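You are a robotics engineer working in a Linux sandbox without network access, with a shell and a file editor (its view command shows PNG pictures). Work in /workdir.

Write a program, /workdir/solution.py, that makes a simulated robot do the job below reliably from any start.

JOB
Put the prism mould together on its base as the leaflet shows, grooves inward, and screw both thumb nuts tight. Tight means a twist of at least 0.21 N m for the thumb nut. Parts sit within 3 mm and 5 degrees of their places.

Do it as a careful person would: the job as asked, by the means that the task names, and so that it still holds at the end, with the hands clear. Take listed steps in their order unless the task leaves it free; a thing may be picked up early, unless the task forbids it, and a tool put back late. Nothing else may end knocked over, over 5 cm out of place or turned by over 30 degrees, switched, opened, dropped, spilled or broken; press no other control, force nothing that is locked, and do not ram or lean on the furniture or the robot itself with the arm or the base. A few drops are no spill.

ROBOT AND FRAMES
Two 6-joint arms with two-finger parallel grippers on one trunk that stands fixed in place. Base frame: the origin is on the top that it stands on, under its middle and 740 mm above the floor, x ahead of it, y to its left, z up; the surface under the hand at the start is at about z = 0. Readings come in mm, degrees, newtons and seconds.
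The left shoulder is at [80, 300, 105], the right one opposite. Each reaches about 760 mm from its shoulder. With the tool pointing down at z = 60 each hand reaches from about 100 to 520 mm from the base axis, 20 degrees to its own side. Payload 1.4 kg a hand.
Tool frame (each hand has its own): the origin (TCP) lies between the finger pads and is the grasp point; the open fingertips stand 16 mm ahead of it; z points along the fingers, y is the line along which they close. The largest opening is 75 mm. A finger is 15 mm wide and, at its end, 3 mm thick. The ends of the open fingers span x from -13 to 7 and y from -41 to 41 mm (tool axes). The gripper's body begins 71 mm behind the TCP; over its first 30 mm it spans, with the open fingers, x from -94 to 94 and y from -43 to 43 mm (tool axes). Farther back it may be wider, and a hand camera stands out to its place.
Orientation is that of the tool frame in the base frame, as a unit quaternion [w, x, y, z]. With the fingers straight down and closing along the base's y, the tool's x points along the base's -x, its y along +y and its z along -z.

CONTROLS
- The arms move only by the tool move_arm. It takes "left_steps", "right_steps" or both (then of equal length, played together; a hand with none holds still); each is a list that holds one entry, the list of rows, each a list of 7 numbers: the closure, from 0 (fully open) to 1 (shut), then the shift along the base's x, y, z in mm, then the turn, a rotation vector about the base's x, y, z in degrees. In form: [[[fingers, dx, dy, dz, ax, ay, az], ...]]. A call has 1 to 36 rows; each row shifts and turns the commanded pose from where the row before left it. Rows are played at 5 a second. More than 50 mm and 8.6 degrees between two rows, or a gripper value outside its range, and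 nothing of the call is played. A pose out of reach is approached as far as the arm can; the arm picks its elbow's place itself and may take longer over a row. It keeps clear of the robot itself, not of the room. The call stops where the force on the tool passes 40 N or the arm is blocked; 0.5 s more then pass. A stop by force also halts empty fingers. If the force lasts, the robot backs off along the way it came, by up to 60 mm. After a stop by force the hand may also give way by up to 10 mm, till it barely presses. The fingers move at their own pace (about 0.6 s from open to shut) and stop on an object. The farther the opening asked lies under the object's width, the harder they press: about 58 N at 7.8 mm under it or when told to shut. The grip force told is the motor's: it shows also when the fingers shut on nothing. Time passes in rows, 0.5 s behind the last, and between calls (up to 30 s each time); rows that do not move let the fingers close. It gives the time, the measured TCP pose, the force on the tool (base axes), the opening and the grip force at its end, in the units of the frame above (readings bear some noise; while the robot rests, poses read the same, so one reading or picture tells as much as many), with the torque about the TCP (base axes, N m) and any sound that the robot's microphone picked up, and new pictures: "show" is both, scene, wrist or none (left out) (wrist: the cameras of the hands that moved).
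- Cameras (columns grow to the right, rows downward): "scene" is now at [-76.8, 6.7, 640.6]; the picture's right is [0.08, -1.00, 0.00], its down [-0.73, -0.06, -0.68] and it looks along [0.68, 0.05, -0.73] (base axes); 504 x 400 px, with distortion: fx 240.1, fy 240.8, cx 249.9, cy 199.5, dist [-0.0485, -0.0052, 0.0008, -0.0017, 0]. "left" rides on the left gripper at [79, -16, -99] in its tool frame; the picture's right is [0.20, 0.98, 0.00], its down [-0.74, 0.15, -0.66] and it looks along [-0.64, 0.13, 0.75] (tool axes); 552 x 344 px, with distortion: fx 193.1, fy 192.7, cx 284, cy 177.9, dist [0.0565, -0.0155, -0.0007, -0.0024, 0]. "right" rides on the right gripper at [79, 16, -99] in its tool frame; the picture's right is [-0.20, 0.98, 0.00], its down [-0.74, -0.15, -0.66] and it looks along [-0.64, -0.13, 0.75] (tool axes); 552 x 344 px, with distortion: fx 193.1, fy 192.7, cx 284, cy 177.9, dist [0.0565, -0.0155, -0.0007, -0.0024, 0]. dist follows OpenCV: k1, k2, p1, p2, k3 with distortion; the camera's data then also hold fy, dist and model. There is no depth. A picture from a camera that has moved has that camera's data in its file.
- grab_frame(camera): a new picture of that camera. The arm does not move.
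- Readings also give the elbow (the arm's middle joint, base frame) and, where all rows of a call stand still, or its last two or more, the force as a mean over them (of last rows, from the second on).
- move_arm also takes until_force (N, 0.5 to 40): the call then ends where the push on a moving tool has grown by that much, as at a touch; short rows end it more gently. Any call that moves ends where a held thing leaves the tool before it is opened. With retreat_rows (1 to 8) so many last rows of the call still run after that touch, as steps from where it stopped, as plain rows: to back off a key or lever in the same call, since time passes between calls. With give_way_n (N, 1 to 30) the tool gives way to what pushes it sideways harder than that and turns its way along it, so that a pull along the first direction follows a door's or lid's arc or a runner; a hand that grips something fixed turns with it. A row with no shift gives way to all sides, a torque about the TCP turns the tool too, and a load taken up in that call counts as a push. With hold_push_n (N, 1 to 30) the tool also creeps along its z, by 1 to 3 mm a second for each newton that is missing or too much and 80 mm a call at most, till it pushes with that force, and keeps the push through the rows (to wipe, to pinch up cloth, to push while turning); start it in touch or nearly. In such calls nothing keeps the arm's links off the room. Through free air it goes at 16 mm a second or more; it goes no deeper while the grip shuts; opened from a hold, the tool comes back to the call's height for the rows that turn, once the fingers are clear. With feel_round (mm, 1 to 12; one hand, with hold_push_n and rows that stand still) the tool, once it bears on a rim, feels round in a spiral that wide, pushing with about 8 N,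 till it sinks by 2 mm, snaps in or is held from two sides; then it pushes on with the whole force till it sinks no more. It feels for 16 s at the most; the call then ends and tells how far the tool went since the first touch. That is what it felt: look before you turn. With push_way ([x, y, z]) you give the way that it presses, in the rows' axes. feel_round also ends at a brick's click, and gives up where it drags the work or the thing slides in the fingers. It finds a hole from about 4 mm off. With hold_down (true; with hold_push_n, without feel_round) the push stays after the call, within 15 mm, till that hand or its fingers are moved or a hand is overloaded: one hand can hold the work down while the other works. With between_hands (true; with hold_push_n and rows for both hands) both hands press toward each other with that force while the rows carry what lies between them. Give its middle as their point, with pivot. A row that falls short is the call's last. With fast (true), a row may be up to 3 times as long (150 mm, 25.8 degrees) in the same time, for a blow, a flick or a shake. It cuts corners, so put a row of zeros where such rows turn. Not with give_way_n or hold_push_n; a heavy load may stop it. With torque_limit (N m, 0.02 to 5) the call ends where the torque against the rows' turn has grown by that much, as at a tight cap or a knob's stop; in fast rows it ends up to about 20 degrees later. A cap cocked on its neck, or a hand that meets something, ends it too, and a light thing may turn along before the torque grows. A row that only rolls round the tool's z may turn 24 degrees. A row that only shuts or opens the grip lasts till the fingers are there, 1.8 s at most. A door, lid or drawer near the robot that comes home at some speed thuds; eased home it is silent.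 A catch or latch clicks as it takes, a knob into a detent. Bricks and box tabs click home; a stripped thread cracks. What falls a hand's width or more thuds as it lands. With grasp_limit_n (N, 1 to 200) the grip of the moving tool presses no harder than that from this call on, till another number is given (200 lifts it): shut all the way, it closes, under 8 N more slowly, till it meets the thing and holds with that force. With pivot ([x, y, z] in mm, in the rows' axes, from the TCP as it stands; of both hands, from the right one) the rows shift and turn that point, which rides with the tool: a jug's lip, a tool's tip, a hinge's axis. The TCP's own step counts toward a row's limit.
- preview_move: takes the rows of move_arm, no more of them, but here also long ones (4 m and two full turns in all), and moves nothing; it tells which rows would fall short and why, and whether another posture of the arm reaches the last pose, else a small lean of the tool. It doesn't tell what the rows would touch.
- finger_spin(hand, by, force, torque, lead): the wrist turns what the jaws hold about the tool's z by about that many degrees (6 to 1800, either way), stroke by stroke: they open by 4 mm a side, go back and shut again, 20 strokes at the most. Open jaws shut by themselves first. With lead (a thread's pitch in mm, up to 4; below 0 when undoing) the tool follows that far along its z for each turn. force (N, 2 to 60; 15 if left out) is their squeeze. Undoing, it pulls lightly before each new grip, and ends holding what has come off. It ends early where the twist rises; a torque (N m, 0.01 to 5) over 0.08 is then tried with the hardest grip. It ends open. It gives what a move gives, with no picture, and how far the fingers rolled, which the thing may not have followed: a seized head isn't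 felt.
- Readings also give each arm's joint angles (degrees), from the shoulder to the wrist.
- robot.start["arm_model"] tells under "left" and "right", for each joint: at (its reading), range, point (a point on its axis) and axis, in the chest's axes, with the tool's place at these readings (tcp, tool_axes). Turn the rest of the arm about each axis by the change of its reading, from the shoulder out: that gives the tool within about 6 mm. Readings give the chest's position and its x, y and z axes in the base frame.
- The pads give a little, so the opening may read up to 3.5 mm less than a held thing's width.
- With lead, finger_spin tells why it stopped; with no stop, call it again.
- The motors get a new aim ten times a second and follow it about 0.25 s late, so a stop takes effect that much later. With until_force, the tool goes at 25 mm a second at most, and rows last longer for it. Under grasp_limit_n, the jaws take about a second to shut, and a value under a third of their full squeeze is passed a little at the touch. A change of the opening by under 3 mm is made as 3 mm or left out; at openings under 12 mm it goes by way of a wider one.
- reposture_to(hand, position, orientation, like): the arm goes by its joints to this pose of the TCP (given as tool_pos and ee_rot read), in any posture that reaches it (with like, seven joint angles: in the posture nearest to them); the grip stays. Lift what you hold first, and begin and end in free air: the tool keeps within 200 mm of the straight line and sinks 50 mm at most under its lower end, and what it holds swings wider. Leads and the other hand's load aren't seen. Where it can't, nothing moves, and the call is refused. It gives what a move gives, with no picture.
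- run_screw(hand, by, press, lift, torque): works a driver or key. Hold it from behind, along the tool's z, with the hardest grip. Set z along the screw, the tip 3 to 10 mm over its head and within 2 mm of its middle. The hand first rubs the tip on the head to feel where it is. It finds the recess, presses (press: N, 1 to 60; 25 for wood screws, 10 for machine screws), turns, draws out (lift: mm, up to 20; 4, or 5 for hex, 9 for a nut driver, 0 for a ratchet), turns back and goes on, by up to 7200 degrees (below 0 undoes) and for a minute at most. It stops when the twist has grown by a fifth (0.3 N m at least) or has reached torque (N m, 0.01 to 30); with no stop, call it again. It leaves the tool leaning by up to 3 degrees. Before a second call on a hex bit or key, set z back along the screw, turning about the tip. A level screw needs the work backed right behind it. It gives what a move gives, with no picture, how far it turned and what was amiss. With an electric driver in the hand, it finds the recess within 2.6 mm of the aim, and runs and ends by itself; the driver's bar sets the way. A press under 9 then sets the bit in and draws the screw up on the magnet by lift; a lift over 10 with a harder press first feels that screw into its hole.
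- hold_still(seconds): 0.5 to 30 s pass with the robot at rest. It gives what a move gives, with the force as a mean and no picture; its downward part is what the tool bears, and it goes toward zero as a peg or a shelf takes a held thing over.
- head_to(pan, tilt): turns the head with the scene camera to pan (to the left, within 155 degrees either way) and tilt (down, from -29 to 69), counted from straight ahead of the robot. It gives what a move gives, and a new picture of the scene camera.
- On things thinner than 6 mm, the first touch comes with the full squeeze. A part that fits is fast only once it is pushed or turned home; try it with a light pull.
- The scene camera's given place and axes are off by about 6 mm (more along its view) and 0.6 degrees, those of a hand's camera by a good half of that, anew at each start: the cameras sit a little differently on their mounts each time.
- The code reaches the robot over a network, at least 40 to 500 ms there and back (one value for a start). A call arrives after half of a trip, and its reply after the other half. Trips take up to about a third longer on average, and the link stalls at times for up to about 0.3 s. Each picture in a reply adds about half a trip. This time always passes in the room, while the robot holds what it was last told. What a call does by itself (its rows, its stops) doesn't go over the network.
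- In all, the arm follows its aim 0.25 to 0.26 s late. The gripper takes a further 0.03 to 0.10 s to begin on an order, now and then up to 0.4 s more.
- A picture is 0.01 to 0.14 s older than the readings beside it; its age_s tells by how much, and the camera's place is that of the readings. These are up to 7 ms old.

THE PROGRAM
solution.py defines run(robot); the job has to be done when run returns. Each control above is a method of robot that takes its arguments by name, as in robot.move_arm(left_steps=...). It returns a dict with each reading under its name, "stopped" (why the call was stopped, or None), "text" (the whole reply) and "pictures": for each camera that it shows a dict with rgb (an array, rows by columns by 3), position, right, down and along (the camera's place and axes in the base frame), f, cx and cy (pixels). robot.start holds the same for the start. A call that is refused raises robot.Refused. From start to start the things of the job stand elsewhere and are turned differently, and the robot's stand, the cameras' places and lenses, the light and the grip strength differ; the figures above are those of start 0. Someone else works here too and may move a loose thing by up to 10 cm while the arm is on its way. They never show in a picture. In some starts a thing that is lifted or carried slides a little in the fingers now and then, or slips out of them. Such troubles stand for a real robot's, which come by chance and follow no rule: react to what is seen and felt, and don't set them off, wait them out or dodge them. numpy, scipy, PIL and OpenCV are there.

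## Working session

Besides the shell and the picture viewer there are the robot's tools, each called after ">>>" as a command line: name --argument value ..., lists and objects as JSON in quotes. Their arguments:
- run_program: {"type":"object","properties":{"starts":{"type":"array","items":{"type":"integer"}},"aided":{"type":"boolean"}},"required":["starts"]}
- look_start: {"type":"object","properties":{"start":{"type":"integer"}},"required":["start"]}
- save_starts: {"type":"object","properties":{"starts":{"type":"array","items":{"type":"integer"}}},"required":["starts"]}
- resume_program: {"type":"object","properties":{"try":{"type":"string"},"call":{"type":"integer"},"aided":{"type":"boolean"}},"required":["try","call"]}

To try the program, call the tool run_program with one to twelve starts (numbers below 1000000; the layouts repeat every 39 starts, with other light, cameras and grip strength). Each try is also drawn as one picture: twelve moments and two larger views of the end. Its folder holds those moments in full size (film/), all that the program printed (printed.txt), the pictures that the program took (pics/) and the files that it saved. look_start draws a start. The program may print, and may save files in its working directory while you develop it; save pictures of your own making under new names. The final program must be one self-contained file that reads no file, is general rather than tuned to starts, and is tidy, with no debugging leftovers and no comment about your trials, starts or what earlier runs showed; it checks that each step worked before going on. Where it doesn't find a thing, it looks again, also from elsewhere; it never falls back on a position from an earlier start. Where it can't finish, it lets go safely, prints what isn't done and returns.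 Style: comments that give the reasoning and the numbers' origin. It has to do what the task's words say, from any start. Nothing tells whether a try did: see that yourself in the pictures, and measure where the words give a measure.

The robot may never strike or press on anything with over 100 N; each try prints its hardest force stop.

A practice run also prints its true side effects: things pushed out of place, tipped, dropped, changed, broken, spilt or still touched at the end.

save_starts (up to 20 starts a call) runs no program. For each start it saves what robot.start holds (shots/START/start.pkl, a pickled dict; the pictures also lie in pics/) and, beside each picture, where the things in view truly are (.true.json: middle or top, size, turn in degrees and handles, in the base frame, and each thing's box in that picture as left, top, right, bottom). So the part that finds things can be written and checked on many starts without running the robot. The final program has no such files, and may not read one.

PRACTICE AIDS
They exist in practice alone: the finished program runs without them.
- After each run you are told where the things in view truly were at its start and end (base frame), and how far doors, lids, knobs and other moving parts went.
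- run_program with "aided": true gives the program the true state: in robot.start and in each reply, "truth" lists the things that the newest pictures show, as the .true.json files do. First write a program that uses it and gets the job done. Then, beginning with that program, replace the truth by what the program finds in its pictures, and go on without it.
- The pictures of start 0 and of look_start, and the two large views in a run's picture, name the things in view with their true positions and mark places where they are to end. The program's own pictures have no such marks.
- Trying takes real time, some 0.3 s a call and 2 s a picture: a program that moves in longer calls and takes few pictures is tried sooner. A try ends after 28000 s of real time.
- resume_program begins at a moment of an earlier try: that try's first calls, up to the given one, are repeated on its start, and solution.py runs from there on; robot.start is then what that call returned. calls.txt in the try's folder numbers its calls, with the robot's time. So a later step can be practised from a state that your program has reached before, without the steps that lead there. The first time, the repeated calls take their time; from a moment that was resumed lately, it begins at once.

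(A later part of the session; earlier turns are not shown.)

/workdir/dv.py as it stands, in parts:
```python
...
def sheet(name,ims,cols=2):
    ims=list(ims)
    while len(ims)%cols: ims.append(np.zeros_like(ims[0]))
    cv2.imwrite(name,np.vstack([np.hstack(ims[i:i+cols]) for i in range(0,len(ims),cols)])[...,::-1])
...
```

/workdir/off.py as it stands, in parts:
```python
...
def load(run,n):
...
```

>>> run_program --starts '[15,19,22,35]' --aided true

```text
start 15: the program ran to its end; ended at 1939 s after 799 calls; force stops 0; side effects: none; picture: runs/019_start15/film.png
truly, at the start (base frame, mm): prism mould base middle [347.0, 81.0, 51.0], turned -85.0 degrees; mould wall middle [290.0, 376.0, 24.0], turned -90.0 degrees; mould wall middle [340.0, 384.0, 24.0], turned -90.0 degrees; mould wall middle [390.0, 376.0, 24.0], turned -90.0 degrees; mould wall middle [440.0, 384.0, 24.0], turned -90.0 degrees; grooved end plate middle [240.0, 380.0, 24.0], turned 0.0 degrees; grooved end plate middle [238.0, -230.0, 24.0], turned 0.0 degrees; filling hopper middle [398.0, -230.0, 18.0], turned -90.0 degrees; spacer collar middle [283.0, -130.0, 16.0], turned -90.0 degrees; spacer collar middle [283.0, -195.0, 16.0], turned -90.0 degrees; thumb nut middle [283.0, -265.0, 12.0], turned -90.0 degrees; thumb nut middle [283.0, -330.0, 12.0], turned -90.0 degrees; hopper tray middle [345.0, -230.0, 6.0], turned -90.0 degrees; wall tray middle [345.0, 380.0, 6.0], turned -90.0 degrees; prism mould leaflet middle [605.0, 90.0, 133.0], turned -90.0 degrees; delivery note middle [440.0, -715.0, 122.0], its own corners [[327.0, -654.0, 122.0], [345.0, -801.0, 122.0], [553.0, -776.0, 122.0], [535.0, -629.0, 122.0]], 100% lying open
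truly, at the end (base frame, mm): prism mould base middle [347.0, 81.0, 51.0], turned -85.0 degrees; mould wall middle [322.0, 79.0, 30.0], turned 95.0 degrees; mould wall middle [371.0, 83.0, 30.0], turned 95.0 degrees; mould wall middle [421.0, 88.0, 30.0], turned 95.0 degrees; mould wall middle [272.0, 74.0, 30.0], turned 95.0 degrees; grooved end plate middle [339.0, 167.0, 30.0], turned 95.0 degrees; grooved end plate middle [354.0, -5.0, 30.0], turned -85.0 degrees; filling hopper middle [347.0, 82.0, 64.0], turned -85.0 degrees; spacer collar middle [357.0, -37.0, 71.0], turned -70.0 degrees; spacer collar middle [336.0, 198.0, 70.0], turned -30.0 degrees; thumb nut middle [357.0, -37.0, 91.0], turned 152.0 degrees; thumb nut middle [336.0, 198.0, 90.0], turned -86.0 degrees; wall tray middle [345.0, 380.0, 6.0], turned -90.0 degrees; hopper tray middle [345.0, -230.0, 6.0], turned -90.0 degrees; chest of test sheets this monday drawer middle [375.0, -716.0, 24.0], slid to 0.0 (shut 0.0, open 260.0); delivery note middle [440.0, -715.0, 122.0], its own corners [[327.0, -654.0, 122.0], [345.0, -801.0, 122.0], [553.0, -776.0, 122.0], [535.0, -629.0, 122.0]], 100% lying open
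truly, parts that move: chest of test sheets this monday drawer slides from 0 (shut) to 260 (open) mm: 0 at the start, 0 to 0 on the way, 0 at the end; chest of test sheets this tuesday drawer slides from 0 (shut) to 260 (open) mm: 0 at the start, 0 to 0 on the way, 0 at the end
c706 Trouble: stopped in row 24 (left hand): the held thing left the tool; the commanded pose is now the measured one
c724 Trouble: stopped in row 24 (left hand): the held thing left the tool; the commanded pose is now the measured one
c742 Trouble: stopped in row 24 (left hand): the held thing left the tool; the commanded pose is now the measured one
c760 Trouble: stopped in row 25 (left hand): the held thing left the tool; the commanded pose is now the measured one
c778 Trouble: stopped in row 25 (left hand): the held thing left the tool; the commanded pose is now the measured one
c796 Trouble: stopped in row 26 (left hand): the held thing left the tool; the commanded pose is now the measured one
c796 Not done: tighten both nuts

start 19: the program ran to its end; ended at 853 s after 363 calls; force stops 0; side effects: none; picture: runs/019_start19/film.png
truly, at the start (base frame, mm): prism mould base middle [324.0, 52.0, 51.0], turned -90.0 degrees; mould wall middle [290.0, 326.0, 24.0], turned -90.0 degrees; mould wall middle [340.0, 334.0, 24.0], turned -90.0 degrees; mould wall middle [390.0, 326.0, 24.0], turned -90.0 degrees; mould wall middle [448.0, 301.0, 24.0], turned -86.0 degrees; grooved end plate middle [240.0, 330.0, 24.0], turned 0.0 degrees; grooved end plate middle [238.0, -280.0, 24.0], turned 0.0 degrees; filling hopper middle [398.0, -280.0, 18.0], turned -90.0 degrees; spacer collar middle [283.0, -180.0, 16.0], turned -90.0 degrees; spacer collar middle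 [283.0, -245.0, 16.0], turned -90.0 degrees; thumb nut middle [283.0, -380.0, 12.0], turned -90.0 degrees; wall tray middle [345.0, 330.0, 6.0], turned -90.0 degrees; hopper tray middle [345.0, -280.0, 6.0], turned -90.0 degrees; prism mould leaflet middle [603.0, 81.0, 133.0], turned -91.0 degrees
truly, at the end (base frame, mm): prism mould base middle [324.0, 52.0, 51.0], turned -90.0 degrees; mould wall middle [313.0, 326.0, 9.0], turned -90.0 degrees; mould wall middle [340.0, 334.0, 24.0], turned -90.0 degrees; mould wall middle [349.0, 52.0, 30.0], turned 90.0 degrees; mould wall middle [399.0, 52.0, 30.0], turned -90.0 degrees; grooved end plate middle [324.0, 138.0, 30.0], turned 90.0 degrees; grooved end plate middle [324.0, -34.0, 30.0], turned -91.0 degrees; filling hopper middle [398.0, -280.0, 18.0], turned -90.0 degrees; spacer collar middle [283.0, -180.0, 16.0], turned -90.0 degrees; spacer collar middle [283.0, -245.0, 16.0], turned -90.0 degrees; thumb nut middle [167.0, -347.0, 8.0], turned 5.0 degrees; thumb nut middle [283.0, -380.0, 12.0], turned -90.0 degrees; wall tray middle [345.0, 330.0, 6.0], turned -90.0 degrees; hopper tray middle [345.0, -280.0, 6.0], turned -90.0 degrees; chest of test sheets this monday drawer middle [375.0, -766.0, 24.0], slid to 0.0 (shut 0.0, open 260.0); delivery note middle [440.0, -765.0, 122.0], its own corners [[327.0, -704.0, 122.0], [345.0, -851.0, 122.0], [553.0, -826.0, 122.0], [535.0, -679.0, 122.0]], 100% lying open
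truly, parts that move: chest of test sheets this monday drawer slides from 0 (shut) to 260 (open) mm: 0 at the start, 0 to 0 on the way, 0 at the end; chest of test sheets this tuesday drawer slides from 0 (shut) to 260 (open) mm: 0 at the start, 0 to 0 on the way, 0 at the end
c159 Trouble: stopped in row 5 (left hand): the held thing left the tool; the commanded pose is now the measured one
c199 Trouble: not found: wall
c246 Trouble: the fingers closed to 0 mm on the wall
c265 Trouble: the wall is not where it was expected
c312 Trouble: the fingers closed to 0 mm on the wall
c360 Trouble: the fingers closed to 0 mm on the wall
c360 Not done: put the wall at -25.0 in its place; put the wall at -75.0 in its place; put the hopper at 0 in its place; put the collar at -1 in its place;

start 22: the program ran to its end; ended at 2005 s after 765 calls; force stops 0; side effects: none; picture: runs/019_start22/film.png
truly, at the start (base frame, mm): prism mould base middle [264.0, 89.0, 51.0], turned -97.0 degrees; mould wall middle [240.0, 376.0, 24.0], turned -90.0 degrees; mould wall middle [290.0, 384.0, 24.0], turned -90.0 degrees; mould wall middle [340.0, 376.0, 24.0], turned -90.0 degrees; mould wall middle [390.0, 384.0, 24.0], turned -90.0 degrees; grooved end plate middle [190.0, 380.0, 24.0], turned 0.0 degrees; grooved end plate middle [188.0, -230.0, 24.0], turned 0.0 degrees; filling hopper middle [348.0, -230.0, 18.0], turned -90.0 degrees; spacer collar middle [233.0, -130.0, 16.0], turned -90.0 degrees; spacer collar middle [233.0, -195.0, 16.0], turned -90.0 degrees; thumb nut middle [233.0, -265.0, 12.0], turned -90.0 degrees; thumb nut middle [233.0, -330.0, 12.0], turned -90.0 degrees; hopper tray middle [295.0, -230.0, 6.0], turned -90.0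 degrees; wall tray middle [295.0, 380.0, 6.0], turned -90.0 degrees; prism mould leaflet middle [551.0, 128.0, 133.0], turned -90.0 degrees; platform scale tare button middle [790.0, -343.0, -5.0], slid to -0.0 (shut 0.0, open 2.0)
truly, at the end (base frame, mm): prism mould base middle [264.0, 89.0, 51.0], turned -97.0 degrees; mould wall middle [288.0, 86.0, 30.0], turned 83.0 degrees; mould wall middle [239.0, 92.0, 30.0], turned 83.0 degrees; mould wall middle [338.0, 80.0, 30.0], turned 83.0 degrees; mould wall middle [189.0, 99.0, 30.0], turned 83.0 degrees; grooved end plate middle [274.0, 174.0, 30.0], turned 83.0 degrees; grooved end plate middle [253.0, 3.0, 30.0], turned -97.0 degrees; filling hopper middle [264.0, 90.0, 64.0], turned -97.0 degrees; spacer collar middle [249.0, -28.0, 70.0], turned -179.0 degrees; spacer collar middle [278.0, 206.0, 70.0], turned -50.0 degrees; thumb nut middle [250.0, -28.0, 90.0], turned -144.0 degrees; thumb nut middle [279.0, 206.0, 90.0], turned -15.0 degrees; wall tray middle [295.0, 380.0, 6.0], turned -90.0 degrees; hopper tray middle [295.0, -230.0, 6.0], turned -90.0 degrees; chest of test sheets this monday drawer middle [325.0, -716.0, 24.0], slid to 0.0 (shut 0.0, open 260.0); delivery note middle [390.0, -715.0, 122.0], its own corners [[277.0, -654.0, 122.0], [295.0, -801.0, 122.0], [503.0, -776.0, 122.0], [485.0, -629.0, 122.0]], 100% lying open
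truly, parts that move: platform scale tare button slides from 0 (shut) to 2 (open) mm: -0 at the start, -0 to -0 on the way, -0 at the end; chest of test sheets this monday drawer slides from 0 (shut) to 260 (open) mm: 0 at the start, 0 to 0 on the way, 0 at the end; chest of test sheets this tuesday drawer slides from 0 (shut) to 260 (open) mm: 0 at the start, 0 to 0 on the way, 0 at the end
c135 Trouble: the plate does not go in
c654 Trouble: stopped in row 32 (left hand): the held thing left the tool; the commanded pose is now the measured one
c672 Trouble: stopped in row 32 (left hand): the held thing left the tool; the commanded pose is now the measured one
c690 Trouble: stopped in row 33 (left hand): the held thing left the tool; the commanded pose is now the measured one
c708 Trouble: stopped in row 33 (left hand): the held thing left the tool; the commanded pose is now the measured one
c726 Trouble: stopped in row 34 (left hand): the held thing left the tool; the commanded pose is now the measured one
c762 Trouble: stopped in row 24 (right hand): the held thing left the tool; the commanded pose is now the measured one
c762 Not done: tighten both nuts

start 35: the program ran to its end; ended at 1721 s after 696 calls; force stops 0; side effects: none; picture: runs/019_start35/film.png
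truly, at the start (base frame, mm): prism mould base middle [303.0, 55.0, 51.0], turned -91.0 degrees; mould wall middle [290.0, 326.0, 24.0], turned -90.0 degrees; mould wall middle [340.0, 334.0, 24.0], turned -90.0 degrees; mould wall middle [390.0, 326.0, 24.0], turned -90.0 degrees; mould wall middle [445.0, 359.0, 24.0], turned 72.0 degrees; grooved end plate middle [240.0, 330.0, 24.0], turned 0.0 degrees; grooved end plate middle [238.0, -280.0, 24.0], turned 0.0 degrees; filling hopper middle [398.0, -280.0, 18.0], turned -90.0 degrees; spacer collar middle [278.0, -205.0, 16.0], turned 30.0 degrees; spacer collar middle [283.0, -245.0, 16.0], turned -90.0 degrees; thumb nut middle [283.0, -315.0, 12.0], turned -90.0 degrees; thumb nut middle [283.0, -380.0, 12.0], turned -90.0 degrees; wall tray middle [345.0, 330.0, 6.0], turned -90.0 degrees; hopper tray middle [345.0, -280.0, 6.0], turned -90.0 degrees; prism mould leaflet middle [605.0, 40.0, 133.0], turned -90.0 degrees
truly, at the end (base frame, mm): prism mould base middle [303.0, 55.0, 51.0], turned -91.0 degrees; mould wall middle [329.0, 55.0, 30.0], turned 89.0 degrees; mould wall middle [278.0, 55.0, 30.0], turned 89.0 degrees; mould wall middle [378.0, 53.0, 30.0], turned 89.0 degrees; mould wall middle [228.0, 57.0, 30.0], turned -91.0 degrees; grooved end plate middle [305.0, 141.0, 30.0], turned 89.0 degrees; grooved end plate middle [302.0, -31.0, 30.0], turned -91.0 degrees; filling hopper middle [304.0, 54.0, 64.0], turned -91.0 degrees; spacer collar middle [301.0, -64.0, 70.0], turned -62.0 degrees; spacer collar middle [305.0, 173.0, 70.0], turned 26.0 degrees; thumb nut middle [300.0, -63.0, 90.0], turned -122.0 degrees; thumb nut middle [306.0, 173.0, 90.0], turned -22.0 degrees; wall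 tray middle [345.0, 330.0, 6.0], turned -90.0 degrees; hopper tray middle [345.0, -280.0, 6.0], turned -90.0 degrees; chest of test sheets this monday drawer middle [375.0, -766.0, 24.0], slid to 0.0 (shut 0.0, open 260.0); delivery note middle [440.0, -765.0, 122.0], its own corners [[327.0, -704.0, 122.0], [345.0, -851.0, 122.0], [553.0, -826.0, 122.0], [535.0, -679.0, 122.0]], 100% lying open
truly, parts that move: chest of test sheets this monday drawer slides from 0 (shut) to 260 (open) mm: 0 at the start, 0 to 0 on the way, 0 at the end; chest of test sheets this tuesday drawer slides from 0 (shut) to 260 (open) mm: 0 at the start, 0 to 0 on the way, 0 at the end
c555 Trouble: stopped in row 34 (left hand): the held thing left the tool; the commanded pose is now the measured one
c573 Trouble: stopped in row 34 (left hand): the held thing left the tool; the commanded pose is now the measured one
c608 Trouble: stopped in row 30 (right hand): the held thing left the tool; the commanded pose is now the measured one
c626 Trouble: stopped in row 35 (left hand): the held thing left the tool; the commanded pose is now the measured one
c659 Trouble: stopped in row 30 (right hand): the held thing left the tool; the commanded pose is now the measured one
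c693 Trouble: stopped in row 29 (right hand): the held thing left the tool; the commanded pose is now the measured one
c693 Not done: tighten both nuts
```

```bash
cd /workdir && for s in 35; do f=runs/019_start$s/dev.txt; n=$(grep -n "step 13" $f | cut -d: -f1); tail -n +$((n-22)) $f | grep -v "found\|face\|TEXT\|truth" | sed 's/|.* \(n[0-9]*:[0-9.]*\)$/\1/; s/stopped in//; s/the commanded pose.*one//' | cut -c1-170 | head -90; done
```

```text
  stroke 32 nut 86.64760563281648 off [  0.45   0.03 -14.3 ]
  closed 26.2 20.0
    w 25.6 [-0.7, -0.9, 0.0] [-0.13, -0.13, 0.02] [ 0.42  0.92 -0.84  0.76 -0.29  1.75]
    [124 c482 t1128 l] [ 0.   0.1  0.1  0.1 -0.1  0. ] n66:0.77
  stroke 32 nut 85.67078079963248 off [ -0.3   -0.39 -15.  ]
  closed 26.4 20.0
    w 25.6 [0.3, -0.6, 0.6] [-0.12, -0.18, 0.07] [ 0.36  0.83 -0.8   0.7   0.38  2.12]
    [125 c487 t1148 l] [-0.  -0.1 -0.   0.1 -0.1 -0. ] n66:0.78
  stroke 32 nut 84.84203079864898 off [  0.91  -1.01 -15.45]
  closed 26.4 20.3
    w 25.6 [0.0, -1.9, 0.3] [-0.09, -0.18, 0.09] [ 0.38  0.71 -0.7   0.93  0.92  1.68]
    [126 c492 t1169 l] [ 0.   0.1 -0.1  0.1 -0.1 -0. ] n65:0.77
  stroke 32 nut 84.10204793555206 off [ -0.62   0.61 -17.31]
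  closed 26.2 19.4
    w 25.5 [0.9, -0.8, 1.5] [-0.14, -0.08, 0.08] [ 0.5   0.56 -0.94  0.86  1.28  2.33]
    [127 c497 t1189 l] [ 0.  -0.1 -0.1  0.1 -0.1 -0.1] n63:0.74
  stroke 32 nut 83.27853712538501 off [  0.48   1.11 -16.77]
  closed 26.4 20.6
    w 25.6 [3.1, -1.0, 1.3] [0.14, 0.11, 0.11] [-0.32  0.81 -1.13  1.44  0.68  1.69]
    [128 c502 t1204 l] [ 0.2  0.2 -0.   0.1 -0.1  0. ] n64:0.78
  stroke 32 nut 82.73563481929726 off [  0.5   -0.56 -16.4 ]
CALL 502 t 1204.0 step 13
    [129 c504 t1208 l] [ 0.3  0.   0.3 -0.  -0.1  0. ] n57:0.79
    [130 c507 t1213 l] [-0.1  0.1 -0.3  0.   0.1 -0. ] n63:0.77
  stroke 32 nut 82.70651435534015 off [  1.     0.39 -16.92]
  closed 25.2 52.3
    twist 0.13 [ 0.8   1.15 -1.18  1.61  0.86  3.15] -97.26777562941736
    twist 0.10999999999999999 [ 0.83  1.14 -1.18  1.61  0.87  3.04] -98.93685065996114
    twist 0.13 [ 0.88  0.99 -1.02  1.52  0.89  2.72] -100.85342728559279
    twist 0.12 [ 0.87  1.16 -1.17  1.59  0.88  3.23] -101.84365074389889
    twist 0.10999999999999999 [ 0.86  1.2  -1.22  1.62  0.84  3.39] -103.23594951644691
    twist 0.18 [ 0.92  1.04 -1.06  1.51  0.91  2.99] -105.26186501238065
    twist 0.16999999999999998 [ 0.91  1.11 -1.14  1.56  0.87  3.17] -106.64462929367144
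    twist 0.2 [ 0.92  1.18 -1.21  1.6   0.84  3.45] -107.92118360672728
    twist 0.26 [ 0.95  0.96 -0.99  1.44  0.88  2.95] -110.07461134930772
    [131 c523 t1255 l] [ 0.2  0.2  0.   0.1 -0.1 -0. ] n58:0.80
  stroke 32 nut 81.86403402051032 off [ -0.14   0.44 -19.66]
  closed 25.8 51.6
STOP left  row 6 (left hand): the torque grew by the amount asked;  [0.12, 0.16, 0.01] [22.7, 11.2, 0.0, 97.9, 71.9, 89.1, 24.0]
    twist 0.07999999999999999 [ 0.03 -0.31 -0.08  0.36 -0.15  1.48] 24.06230198878608
    twist 0.27 [-0.06 -0.37 -0.01  0.31 -0.13  2.74] 24.145017382147973
    twist 0.33999999999999997 [-0.22 -0.46  0.11  0.28 -0.17  3.89] 24.116384962740216
TIGHT left 297.70168130433694
    [132 c536 t1288 r] [-0.1 -0.4 -0.4 -0.  -0.  -0.2] n36:0.81
    [133 c539 t1294 r] [ 0.4 -0.4 -0.3  0.  -0.  -0.1] n41:0.77
  stroke 32 nut 82.79028856320305 off [  0.53   0.42 -16.2 ]
  closed 25.9 52.1
    twist 0.6799999999999999 [ 0.2   1.39 -0.94  0.53 -0.01 -4.37] 94.42093595935805
TIGHT right 200.62587017394682
    [134 c549 t1330 l] [ 0.3  0.3  0.4 -0.  -0.1  0.1] n56:0.84
    [135 c552 t1335 l] [-0.4 -0.2 -0.  -0.   0.1 -0.1] n63:0.81
  stroke 32 nut 81.92681695667342 off [ -0.45  -1.13 -16.77]
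  closed 25.3 52.1
STOP left  row 34 (left hand): the held thing left the tool;  [-0.02, 0.04, -0.04] [20.4, 9.8, 0.0, 99.3, 68.7, 91.9, 35.3]
Trouble:  row 34 (left hand): the held thing left the tool; 
    [136 c561 t1359 l] [ 0.1  0.1 -0.2  0.1 -0.1 -0. ] | b165:0.84 p101:0.77 p82:0.76 w29:0.79 w89:0.49 w114:0.71 w156:0.79 h742:0.87 c41:0.82 c17:0.79 n64:0.83 F102:0.85
    [137 c564 t1372 r] [ 0.6  0.1 -0.7 -0.1  0.  -0.2] | b161:0.87 p77:0.70 p81:0.75 w27:0.82 w84:0.63 w112:0.76 w155:0.87 h726:0.88 c15:0.86 c43:0.82 n63:0.84 F103:0.87
    [138 c567 t1383 l] [-0.4  0.1  0.3 -0.  -0.1 -0.1] n56:0.77
    [139 c570 t1389 l] [-0.3 -0.1  0.1 -0.   0.  -0.1] n64:0.77
  stroke 32 nut 81.99274432412713 off [  0.43   0.52 -16.99]
  closed 25.3 51.8
STOP left  row 34 (left hand): the held thing left the tool;  [0.04, 0.02, 0.04] [20.6, 9.3, 0.0, 99.9, 68.7, 92.3, 36.8]
Trouble:  row 34 (left hand): the held thing left the tool; 
    [140 c579 t1412 l] [ 0.   0.2 -0.3  0.1 -0.1 -0. ] | b172:0.83 p95:0.78 p81:0.82 w28:0.78 w87:0.55 w113:0.71 w154:0.77 h728:0.88 c41:0.84 c15:0.82 n63:0.87 F102:0.85
    [141 c582 t1424 r] [ 1.1  0.3 -0.6  0.  -0.1 -0.2] | b154:0.86 p62:0.73 p82:0.78 w30:0.78 w90:0.60 w115:0.74 w143:0.87 h746:0.88 c18:0.84 c44:0.83 n11:0.89 n60:0.84 F
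    [142 c585 t1436 l] [-0.2  0.5  0.5  0.1 -0.1  0. ] n56:0.77
    [143 c588 t1442 l] [ 0.1  0.1 -0.1  0.  -0.1 -0. ] n63:0.76
  stroke 32 nut 82.0055045024057 off [ -0.12   0.58 -18.67]
  closed 25.2 51.4
STOP left  row 3 (left hand): the torque grew by the amount asked;  [-0.03, -0.17, 0.01] [18.4, -1.5, 0.0, 112.0, 70.4, 88.9, 108.1]
    twist 0.04999999999999999 [ 0.08 -0.05  0.47  0.09  0.02  1.38] 108.1467937045109
    twist 0.29 [ 0.06 -0.28  0.68  0.09 -0.04  2.86] 108.21529045583172
    twist 0.54 [ 0.12 -0.48  0.88  0.15 -0.01  4.33] 108.28422996307692
TIGHT left -0.8352303238023921
    [144 c599 t1465 r] [ 0.  -0.2 -0.5 -0.2  0.  -0.1] n35:0.79
    [145 c602 t1470 r] [ 0.2 -0.2  0.1 -0.   0.  -0.1] n40:0.87
  stroke 32 nut 82.1451129504763 off [ -0.9   -1.21 -18.3 ]
  closed 26.1 52.2
STOP right  row 30 (right hand): the held thing left the tool;  [0.01, 0.0, -0.01] [51.6, 21.0, 0.0, 84.4, 71.5, 89.5, -42.6]
Trouble:  row 30 (right hand): the held thing left the tool; 
    [146 c614 t1500 l] [ 0.   0.1 -0.3  0.1  0.  -0. ] | b167:0.85 p95:0.76 p79:0.77 w28:0.77 w89:0.50 w113:0.68 w152:0.78 h727:0.87 c40:0.83 c15:0.81 n63:0.82 F102:0.85
    [147 c617 t1513 r] [ 0.1  0.2 -0.6 -0.1 -0.  -0.1] | b159:0.86 p75:0.71 p82:0.81 w27:0.83 w85:0.54 w113:0.75 w156:0.85 h734:0.88 c16:0.87 c44:0.80 n64:0.85 F103:0.84
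    [148 c620 t1525 l] [-0.3  0.1  0.2  0.  -0.1 -0.1] n56:0.80
    [149 c623 t1530 l] [ 0.2  0.2  0.1  0.  -0.   0. ] n63:0.79
  stroke 32 nut 82.07431128353255 off [  1.02  -0.41 -18.03]
  closed 25.2 52.6
STOP left  row 35 (left hand): the held thing left the tool;  [0.03, 0.05, -0.03] [21.0, 9.3, 0.0, 99.7, 67.9, 92.5, 33.6]
Trouble:  row 35 (left hand): the held thing left the tool; 
    [150 c632 t1554 l] [ 0.2  0.1 -0.3  0.1 -0.1 -0. ] | b163:0.85 p95:0.74 p80:0.79 w29:0.80 w89:0.52 w113:0.73 w155:0.80 h737:0.87 c40:0.82 c17:0.83 n63:0.86 F102:0.85
    [151 c635 t1567 r] [ 0.   0.1 -0.3 -0.1 -0.  -0.1] | b164:0.87 p77:0.73 p81:0.73 w26:0.83 w82:0.60 w111:0.75 w154:0.86 h727:0.88 c17:0.83 c44:0.83 n63:0.86 F103:0.85
```

```bash
cd /workdir && f=runs/019_start19/dev.txt; n=$(grep -n "STOP" $f | head -1| cut -d: -f1); sed -n "$((n-12)),$((n+25))p" $f | cut -c1-220
```

```text
  placed [ 0.05  0.69 -0.   -0.02  0.    0.09] 0.874436444833562
   truth [('base', 324.0, 52.0, 0.0, 0.0), ('wall', 349.0, 52.0, 10.0, 90.0), ('wall', 399.0, 52.0, 10.0, -90.0), ('plate', 324.0, 138.0, 10.0, -180.0), ('plate', 324.0, -34.0, 10.0, -1.0)]
CALL 149 t 308.8 step 4
STEP ('wall', -25.0)
choose left wall 0 0.810798518362108 0.4406112077132391
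choose right wall 14 1093.057431607148 0.3163466397530599
    [37 c151 t319 l] [ 0.5  0.  -0.1 -0.1 -0.1  0. ] | w150:0.77 w141:0.81 F104:0.84
    [38 c153 t322 l] [-0.3 -0.7  0.1 -0.1  0.  -0.1] | w164:0.67 w145:0.73
    [39 c155 t325 l] [ 0.2  0.3  0.2 -0.  -0.   0.1] | w156:0.73 w165:0.78
  grasp miss [-1.03 -0.69 -1.26  0.02  0.38  0.25]
  closed 9.8 51.2
   TEXT 158 move_arm ['stopped in row 5 (left hand): the held thing left the tool; the commanded pose is now the measured one']
STOP left stopped in row 5 (left hand): the held thing left the tool; the commanded pose is now the measured one [0.02, 0.0, 0.0] [-10.2, -6.1, 0.0, 122.0, 63.8, 91.6, 80.8]
Trouble: stopped in row 5 (left hand): the held thing left the tool; the commanded pose is now the measured one
found base [330.75  53.28  -0.  ] 0.0
found hopper [ 405.52 -279.85    4.04] 0.1
found wall [347.11 336.66   4.01] 90.0
found nut [ 173.5  -346.85   -0.01] -0.1
found nut [ 290.27 -380.49    3.99] 0.1
found collar [ 290.26 -244.53    4.  ] 0.1
found collar [ 290.14 -179.25    4.  ] 0.1
    [40 c164 t344 l] [-0.1  0.1 -0.   0.2  0.1  0. ] | b273:0.88 p197:0.84 p203:0.85 w82:0.76 w136:0.76 F104:0.86
    [41 c167 t356 r] [-0.3 -0.2  0.  -0.2  0.2 -0. ] | b267:0.87 p211:0.81 p194:0.82 w92:0.76 w137:0.78 F103:0.87
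    [42 c170 t366 l] [ 0.2  0.1  0.  -0.   0.  -0. ] | w104:0.74 F104:0.83
    [43 c174 t375 r] [ 1.   0.2 -0.   0.3 -0.3 -0. ] | h367:0.89 n44:0.80 c48:0.90 c54:0.90 F103:0.84
    [44 c178 t386 l] [-0.3  0.5 -0.1  0.1 -0.   0.1] | b117:0.88 p59:0.87 p60:0.74 w35:0.83 w84:0.77 F104:0.89
    [45 c182 t399 r] [-0.3 -0.8 -0.3 -0.1  0.2 -0.1] | c48:0.89 c34:0.90 F103:0.88
    [46 c186 t408 l] [-0.  0.  0. -0. -0.  0.] | F104:0.89
    [47 c190 t414 r] [ 1.2  1.3  0.1  0.1 -0.3 -0. ] | n52:0.82 F103:0.87
    [48 c194 t424 l] [-0. -0.  0.  0.  0.  0.] | F104:0.85
    [49 c198 t439 r] [-0.  0.  0. -0. -0.  0.] | F103:0.87
Trouble: not found: wall
found base [330.4  53.2  -0. ] -0.1
found hopper [ 404.75 -280.15    4.02] 0.1
found wall [347.   336.41   4.01] 90.0
found nut [ 172.9  -346.99   -0.01] -0.1
found nut [ 289.5  -380.63    3.99] 0.0
found collar [ 289.64 -244.71    4.  ] 0.1
```

```bash
cd /workdir && ls runs/019_start19/pics | sed -n 75,100p | tr '\n' ' '; python - <<'E'
import cv2,glob,pickle
from dv import *
d='runs/019_start19/'
sc=sorted(glob.glob(d+'pics/*scene.png'))
a=cv2.resize(cv2.imread(sc[2])[150:322,50:326],(1104,688),interpolation=cv2.INTER_CUBIC)
ims=[cv2.imread(d+'looks/039.jpg'),a,cv2.imread(d+'looks/042.jpg'),cv2.imread(d+'looks/052.jpg')]
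sheet('v/a.png',[i[...,::-1] for i in ims])
log=pickle.load(open(d+'log.pkl','rb'))
for i in (156,157,158):
    k,kw,r=log[i]; print(k,np.array(kw.get('left_steps',[[0]]))[0],r['t'],r['left_tool_pos'],r['left_grip_width'],r['text'][-300:] if i==157 else '')
E
```

```text
157_left.json 157_left.png 161_left.json 161_left.png 163_left.json 163_left.png 170_left.json 170_left.png 175_left.json 175_left.png 183_left.json 183_left.png 185_left.json 185_left.png 188_left.json 188_left.png 190_left.json 190_left.png 197_scene.json 197_scene.png 199_left.json 199_left.png 203_right.json 203_right.png 206_left.json 206_left.png move_arm [[1. 0. 0. 0. 0. 0. 0.]
 [1. 0. 0. 0. 0. 0. 0.]] 328.6 [292.6, 302.7, 38.6] 9.8 
move_arm [[  1.     6.15  -0.93  21.95  -0.34  -2.55  -0.08]
 [  1.    -0.61  -0.11   8.39   0.    -0.01   0.  ]
 [  1.    -0.62  -0.11   8.37   0.    -0.01   0.  ]
 [  1.    -0.33  -0.06   4.32   0.    -0.     0.  ]
 [  1.     0.     0.     0.     0.     0.     0.  ]
 [  1.    -1.16  -0.2  -10.1   -0.2    1.17  -0.  ]] 330.1 [295.8, 303.3, 73.0] 0.0 , 369.1]
left joints allow a turn about the tool's z of: [210.0, -30.0]
chest position: [0.1, 0.1, 105.0]
chest axes: [[1.0, 0.0, 0.0], [0.0, 1.0, 0.0], [0.0, 0.0, 1.0]]
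head pan, tilt: [4.1, 60.7]
stopped in row 5 (left hand): the held thing left the tool; the commanded pose is now the measured one
reposture_to [0] 331.0 [295.9, 302.4, 73.2] 0.0 
```

View /workdir/v/a.png

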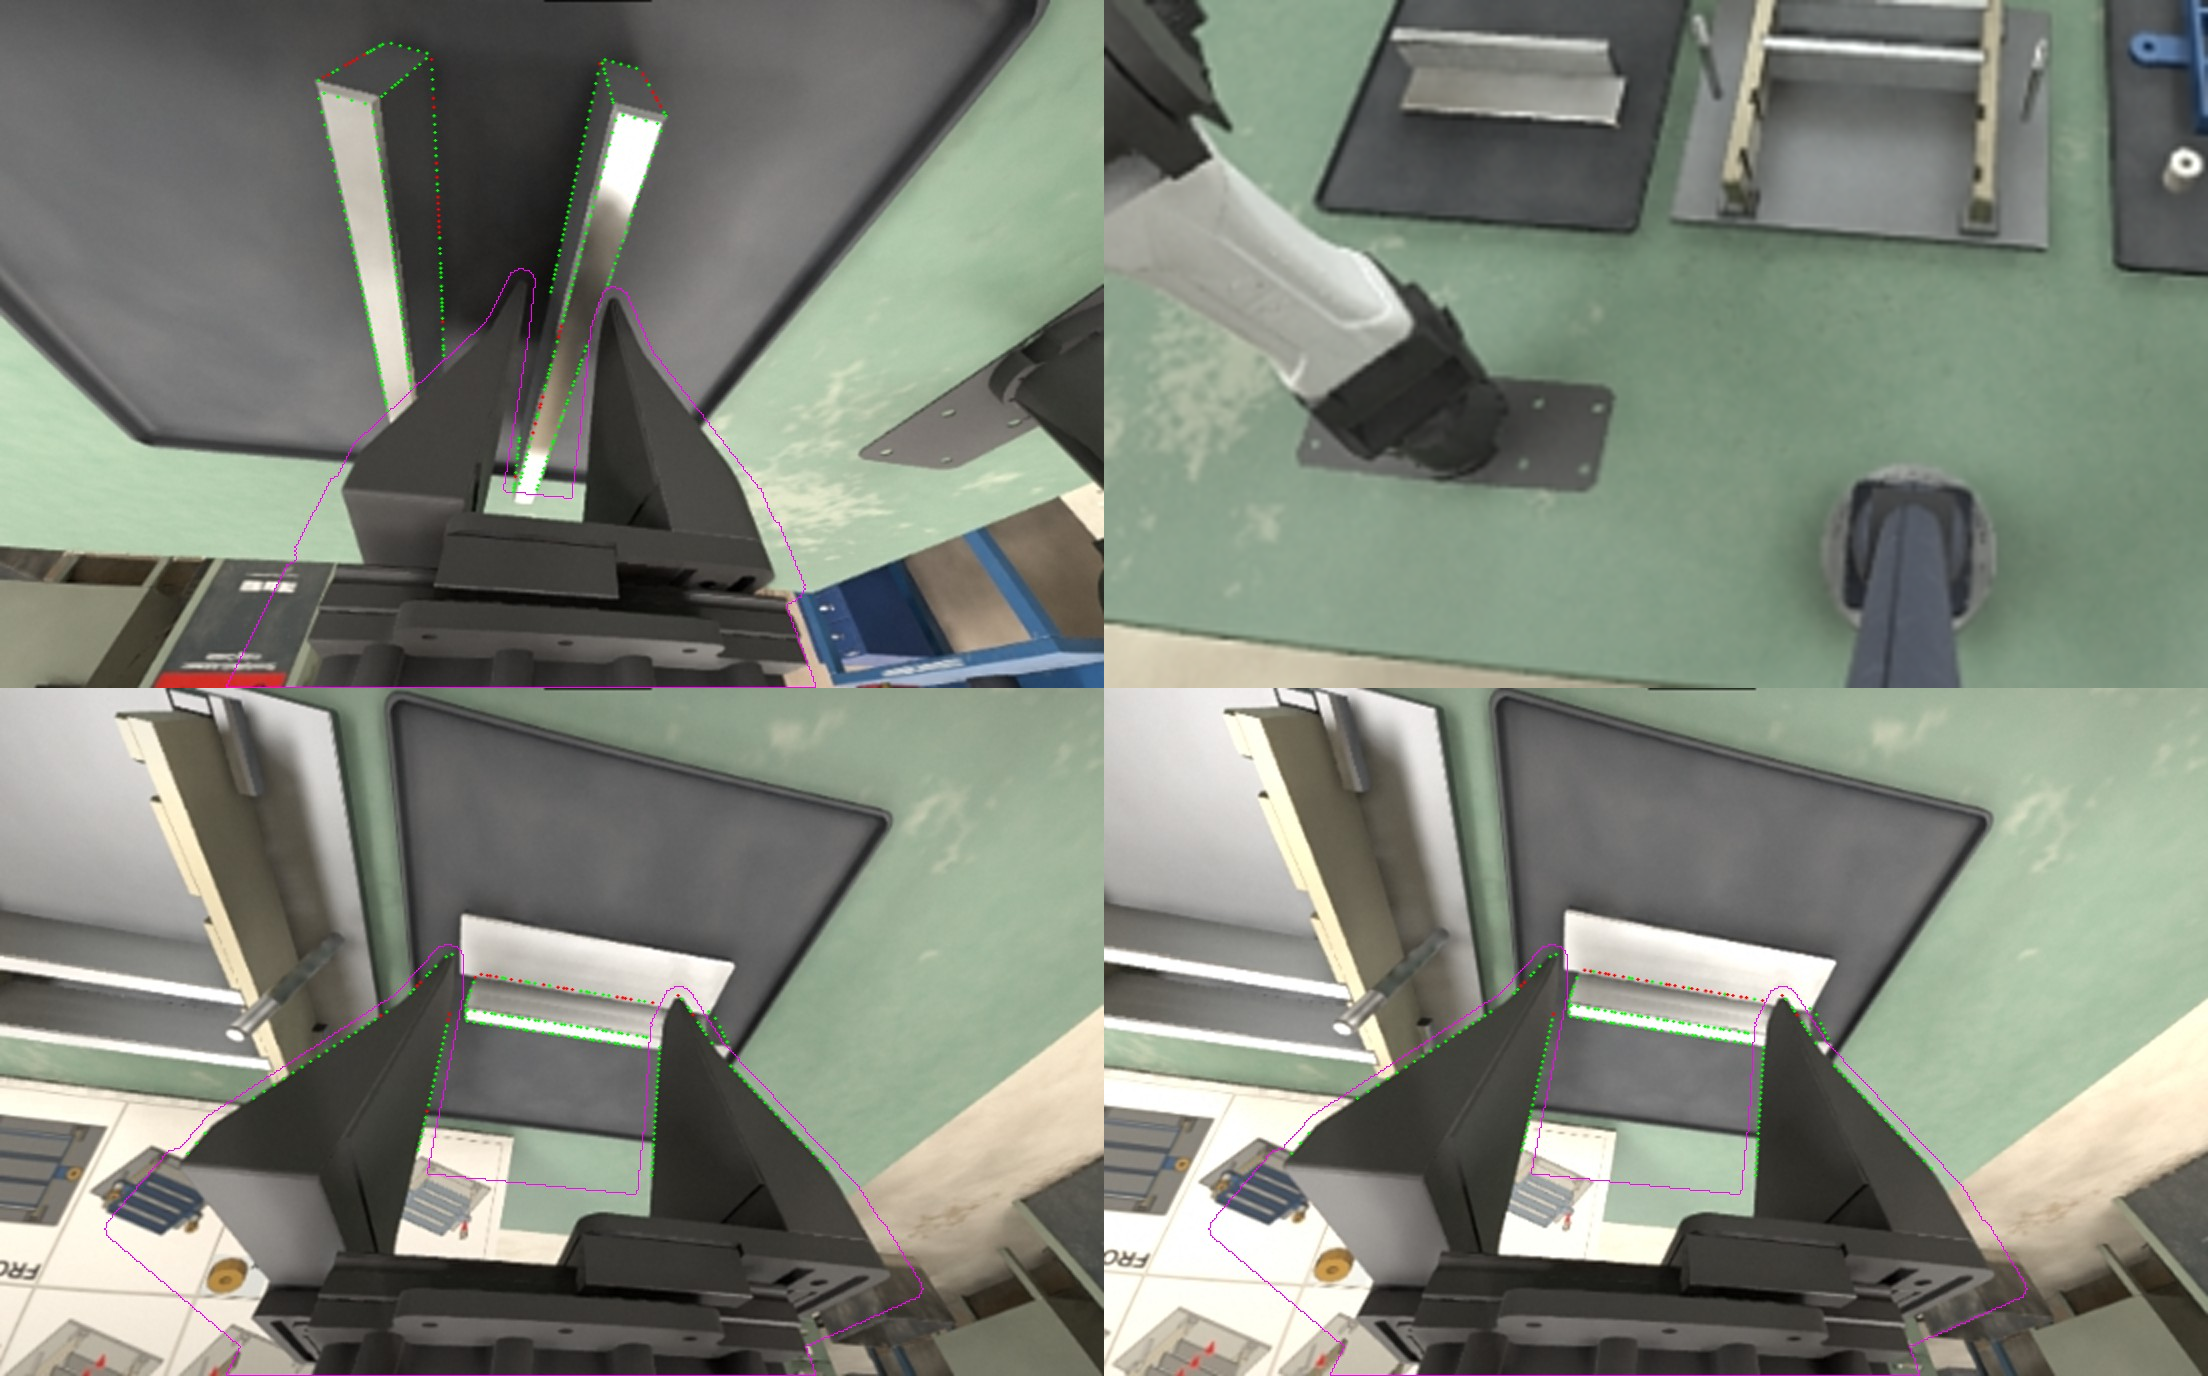

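```bash
cd /workdir && for s in 15 19 22 35; do echo == $s; grep "jolt\|face" runs/019_start$s/dev.txt | head -30 | cut -c1-100; echo entered $(grep -c entered runs/019_start$s/dev.txt) placed $(grep -c placed runs/019_start$s/dev.txt); done; f=runs/019_start22/dev.txt; n=$(grep -n "does not go in" $f | head -1| cut -d: -f1); head -n $n $f | tail -n 95 | grep -v "inch" | cut -c1-170 | tail -60
```

```text
== 15
      face 46.6 53.6
      face 38.9 49.6
      face 82.3 50.3
      jolt plate [ 0.57  0.25  4.16  0.47  1.74 -0.36] 34.9 41.3
      jolt base [ 4.02  4.72  0.   -0.    0.    0.27] 118.4 140.5
      face 75.8 49.1
      jolt base [-6.6  -3.18 -0.    0.   -0.    0.03] 148.4 192.1
      jolt base [ 8.68  4.93 -0.   -0.    0.   -0.15] 165.4 192.5
      jolt wall [ 0.13  0.27 -0.02 -0.    0.    0.31] 61.9 67.7
      jolt base [-7.37 -1.75  0.    0.    0.    0.01] 146.2 159.5
      jolt base [ 7.6   4.57 -0.   -0.    0.   -0.11] 344.9 380.8
      jolt base [-7.6  -2.6  -0.    0.   -0.    0.14] 154.7 392.1
      jolt base [ 3.65  1.94 -0.    0.    0.   -0.24] 155.4 399.4
entered 12 placed 11
== 19
      face 41.7 45.4
      face 38.7 45.7
      jolt base [ 2.16  2.1  -0.   -0.    0.    0.55] 104.9 195.5
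      face 79.1 52.3
      face 99.3 68.7
      jolt wall [-0.18 -1.23  0.01  0.    0.   -0.46] 54.6 67.8
      jolt wall [ 0.07 -1.65  0.02  0.    0.   -0.16] 40.0 51.3
      jolt wall [13.11 -0.86 -0.05 -0.    0.   -0.15] 28.5 39.4
      jolt wall [-26.13  -2.26  -0.04   0.     0.     1.77] 27.4 44.6
      jolt wall [21.42 -3.11  0.12  0.   -0.   -1.31] 6.9 15.7
      jolt wall [ 3.96 -1.87 -0.17 -0.    0.    0.64] 8.8 17.8
      jolt wall [ 1.85 -0.98 -0.02 -0.   -0.   -0.18] 6.6 27.8
      jolt wall [11.22 -0.87 -0.02  0.   -0.   -0.29] 33.4 39.9
      jolt wall [-8.71  0.82 -0.08 -0.    0.    0.42] 20.7 26.8
entered 4 placed 4
== 22
      face 43.6 48.7
      face 34.4 41.7
      face 77.9 50.9
      face 81.1 57.7
      jolt plate [-0.73 -0.05  0.51 -0.01 -0.74 -0.1 ] 49.4 55.3
      jolt base [-2.17  1.1  -0.    0.    0.    0.28] 154.1 166.8
      jolt plate [ 2.66 -0.1   3.04 -0.3   3.65  0.32] 47.3 53.3
      face 44.3 48.6
      face 83.0 55.1
      jolt plate [ 1.93 -0.3   3.89 -0.55  3.15  0.34] 44.6 55.5
      jolt plate [-2.37 -0.38  7.89 -0.69  3.45  0.08] 56.6 63.6
      jolt plate [-0.32 -0.57  0.54 -0.32  0.03 -0.02] 100.6 107.6
      jolt wall [-0.01  0.84  0.51 -0.08  0.18  0.25] 47.2 55.7
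      jolt nut [ 2.05  0.   -0.09 -0.01 -0.11  0.  ] 15.0 21.0
      jolt nut [-1.63 -0.6   0.   -0.   -0.    0.  ] 25.8 35.1
entered 16 placed 11
== 35
      face 40.6 48.2
      face 38.5 49.1
      face 77.4 55.0
      jolt plate [ 0.21  0.02  0.61  0.09 -2.09  0.2 ] 41.8 50.1
      jolt plate [ 0.59  0.19  6.4   0.58  4.93 -0.38] 35.6 49.7
      face 88.0 59.4
      jolt wall [ 0.94  0.01 -0.28 -0.06  2.38 -0.21] 29.1 36.1
      jolt wall [-0.15 -1.32  0.    0.   -0.   -0.19] 47.9 58.0
      jolt wall [-1.82  0.02  0.32  0.13 -0.28 -0.01] 28.0 37.1
      jolt wall [ 0.    0.75 -0.01  0.    0.   -0.26] 69.2 79.2
      jolt wall [ 1.82 -0.    2.23 -0.01  1.62 -0.08] 34.3 42.3
      jolt nut [-2.49 -1.12 -0.04 -0.   -0.    0.5 ] 27.6 31.8
entered 12 placed 11
STEP ('plate', -1)
choose left plate 11 0.18599439512368904 316.9095093044198
choose right plate 12 0.4846980940534753 0.53832818953331
    [10 c41 t108 r] [ 2.  -1.3 -0.2  0.3  0.  -0.2] | p134:0.91 n64:0.85 c45:0.86 c39:0.89 F103:0.86
      face 81.1 57.7
    [11 c44 t113 r] [-0.2 -1.1 -0.6  0.2  0.1 -0.1] | p137:0.90 n71:0.83 c43:0.89
    [12 c46 t116 r] [ 0.3 -0.7 -0.3  0.1  0.1 -0.1] | p137:0.87 n75:0.88 c39:0.90
  grasp miss [ 0.12  0.88 -0.03 -0.31  0.01  0.4 ]
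  closed 11.8 53.4
    [13 c51 t125 r] [-0.1  0.4 -0.4  0.2 -0.   0. ] | P90:0.85 n74:0.89 c52:0.89
  held [ 0.07 -0.1   0.09 -0.23  0.12 -0.13] [0.3, 0.3, -6.2]
      jolt plate [-0.73 -0.05  0.51 -0.01 -0.74 -0.1 ] 49.4 55.3
    [14 c53 t134 r] [-0.1 -0.6 -0.4  0.2 -0.4  0.1] | b169:0.86 p183:0.84 P96:0.88 c63:0.90
    [15 c55 t138 r] [ 1.6 -0.5 -0.3 -0.  -0.2 -0.2] | b180:0.85 p131:0.82 P96:0.88 c66:0.90
  align [ 2.14  0.48  1.84 -0.83 -0.09  0.06] short [-0.31 -1.37  0.77 -0.21 -0.21  0.  ]
  touch [-0.23  0.61  1.13 -0.63  0.37  0.17]
    [16 c63 t152 r] [-0.7 -0.7  0.4 -0.   0.1  0.1] | b183:0.85 p125:0.80 P100:0.88 c66:0.90
  entered [-3.57 -7.26] [-4.19 -0.18  4.58  0.81  1.02  0.16] [3.2, 3.1, -3.0]
    [17 c66 t157 r] [ 0.1  0.4 -0.1  0.2  0.  -0.1] | b174:0.86 p147:0.83 P98:0.86 c64:0.90
  align [-2.69 -0.53  6.31  0.22  0.8  -0.07] short [ 0.25 -0.06 -0.66  0.16  0.86  0.13]
    [18 c72 t168 r] [ 0.5 -0.7 -0.3 -0.1 -0.1 -0. ] | b174:0.84 p141:0.82 P97:0.88 c65:0.90
  align [ 1.52 -0.17  4.35  0.2  -0.39 -0.03] short [ 0.04  0.07 -0.04  0.07  0.05  0.01]
  touch [-0.34  0.4   2.96  0.23  0.04  0.11]
    [19 c79 t180 r] [-0.  -0.   0.1  0.   0.   0. ] | b186:0.86 p120:0.82 P99:0.88 c66:0.90
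  entered [-4.09 -5.32] [-1.01 -0.3   5.3   0.46  0.32  0.06] [2.7, 0.7, -0.1]
    [20 c82 t185 r] [-0.1 -0.1  0.4  0.1  0.  -0. ] | b173:0.85 p139:0.81 P99:0.87 c64:0.90
  align [-1.48 -1.61  6.46 -0.18  0.59 -0.1 ] short [ 0.28 -0.2  -0.3  -0.12  0.4   0.19]
    [21 c89 t198 r] [ 0.2 -0.1 -0.3  0.  -0.  -0. ] | b175:0.86 p150:0.83 P98:0.88 c65:0.90
  align [ 1.36  1.27  5.    0.65 -0.24 -0.04] short [-0.03 -0.02  0.16 -0.04 -0.    0.01]
  touch [ 0.95  0.34  4.88  0.6  -0.07 -0.09]
    [22 c97 t213 r] [ 0.2 -0.6 -0.3 -0.2  0.  -0. ] | b185:0.85 p128:0.81 P95:0.88 c66:0.90
  entered [-3.99 -3.8 ] [-0.17  0.17  6.1   0.72 -0.15 -0.04] [2.5, 0.7, -0.5]
    [23 c100 t217 r] [-0.8  0.5  0.7  0.2  0.1  0.1] | b173:0.85 p154:0.82 P93:0.83 c64:0.90
  align [-0.19  0.13  9.1   0.36  0.3  -0.16] short [ 0.23  0.17 -0.11 -0.04  0.32  0.11]
      jolt base [-2.17  1.1  -0.    0.    0.    0.28] 154.1 166.8
    [24 c108 t231 r] [ 0.7 -0.5 -0.3 -0.1 -0.1  0.1] | b176:0.86 p132:0.82 P93:0.88 c66:0.90
  align [ 2.21 -0.09  3.78 -0.41 -0.16 -0.31] short [ 0.06 -0.28  0.07 -0.14  0.01 -0.01]
  touch [-1.15 -0.85 -3.26 -0.88  1.59  0.16]
    [25 c116 t245 r] [-0.3 -0.3 -0.1 -0.   0.   0.1] | b184:0.86 p126:0.82 P88:0.88 c66:0.90
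  entered [-3.52 -4.35] [-2.05 -0.04  6.07  0.48  0.2  -0.07] [4.1, 2.1, -0.4]
    [26 c119 t249 r] [ 0.7  0.2 -0.3  0.  -0.1 -0.2] | b174:0.86 p146:0.83 P93:0.87 c63:0.90
  align [-1.01 -0.87  7.58 -0.17  0.04 -0.08] short [ 0.01  0.11 -0.24  0.04 -0.01  0.02]
    [27 c123 t257 r] [-0.4 -0.   0.1  0.   0.1  0.1] | b174:0.85 p144:0.82 P93:0.87 c65:0.90
  align [ 0.38  0.84  4.92 -0.03 -0.03 -0.09] short [-0.04  0.02  0.    0.02 -0.05 -0.1 ]
  touch [-0.52 -0.75 -3.41 -1.09  1.   -0.13]
    [28 c133 t275 r] [ 0.1 -0.5  0.1 -0.1 -0.1  0.1] | b186:0.85 p128:0.81 P90:0.88 c66:0.90
  entered [-3.9  -4.25] [-1.24  0.35  5.93  0.41  0.06  0.12] [4.4, 3.1, -1.9]
Trouble: the plate does not go in
```

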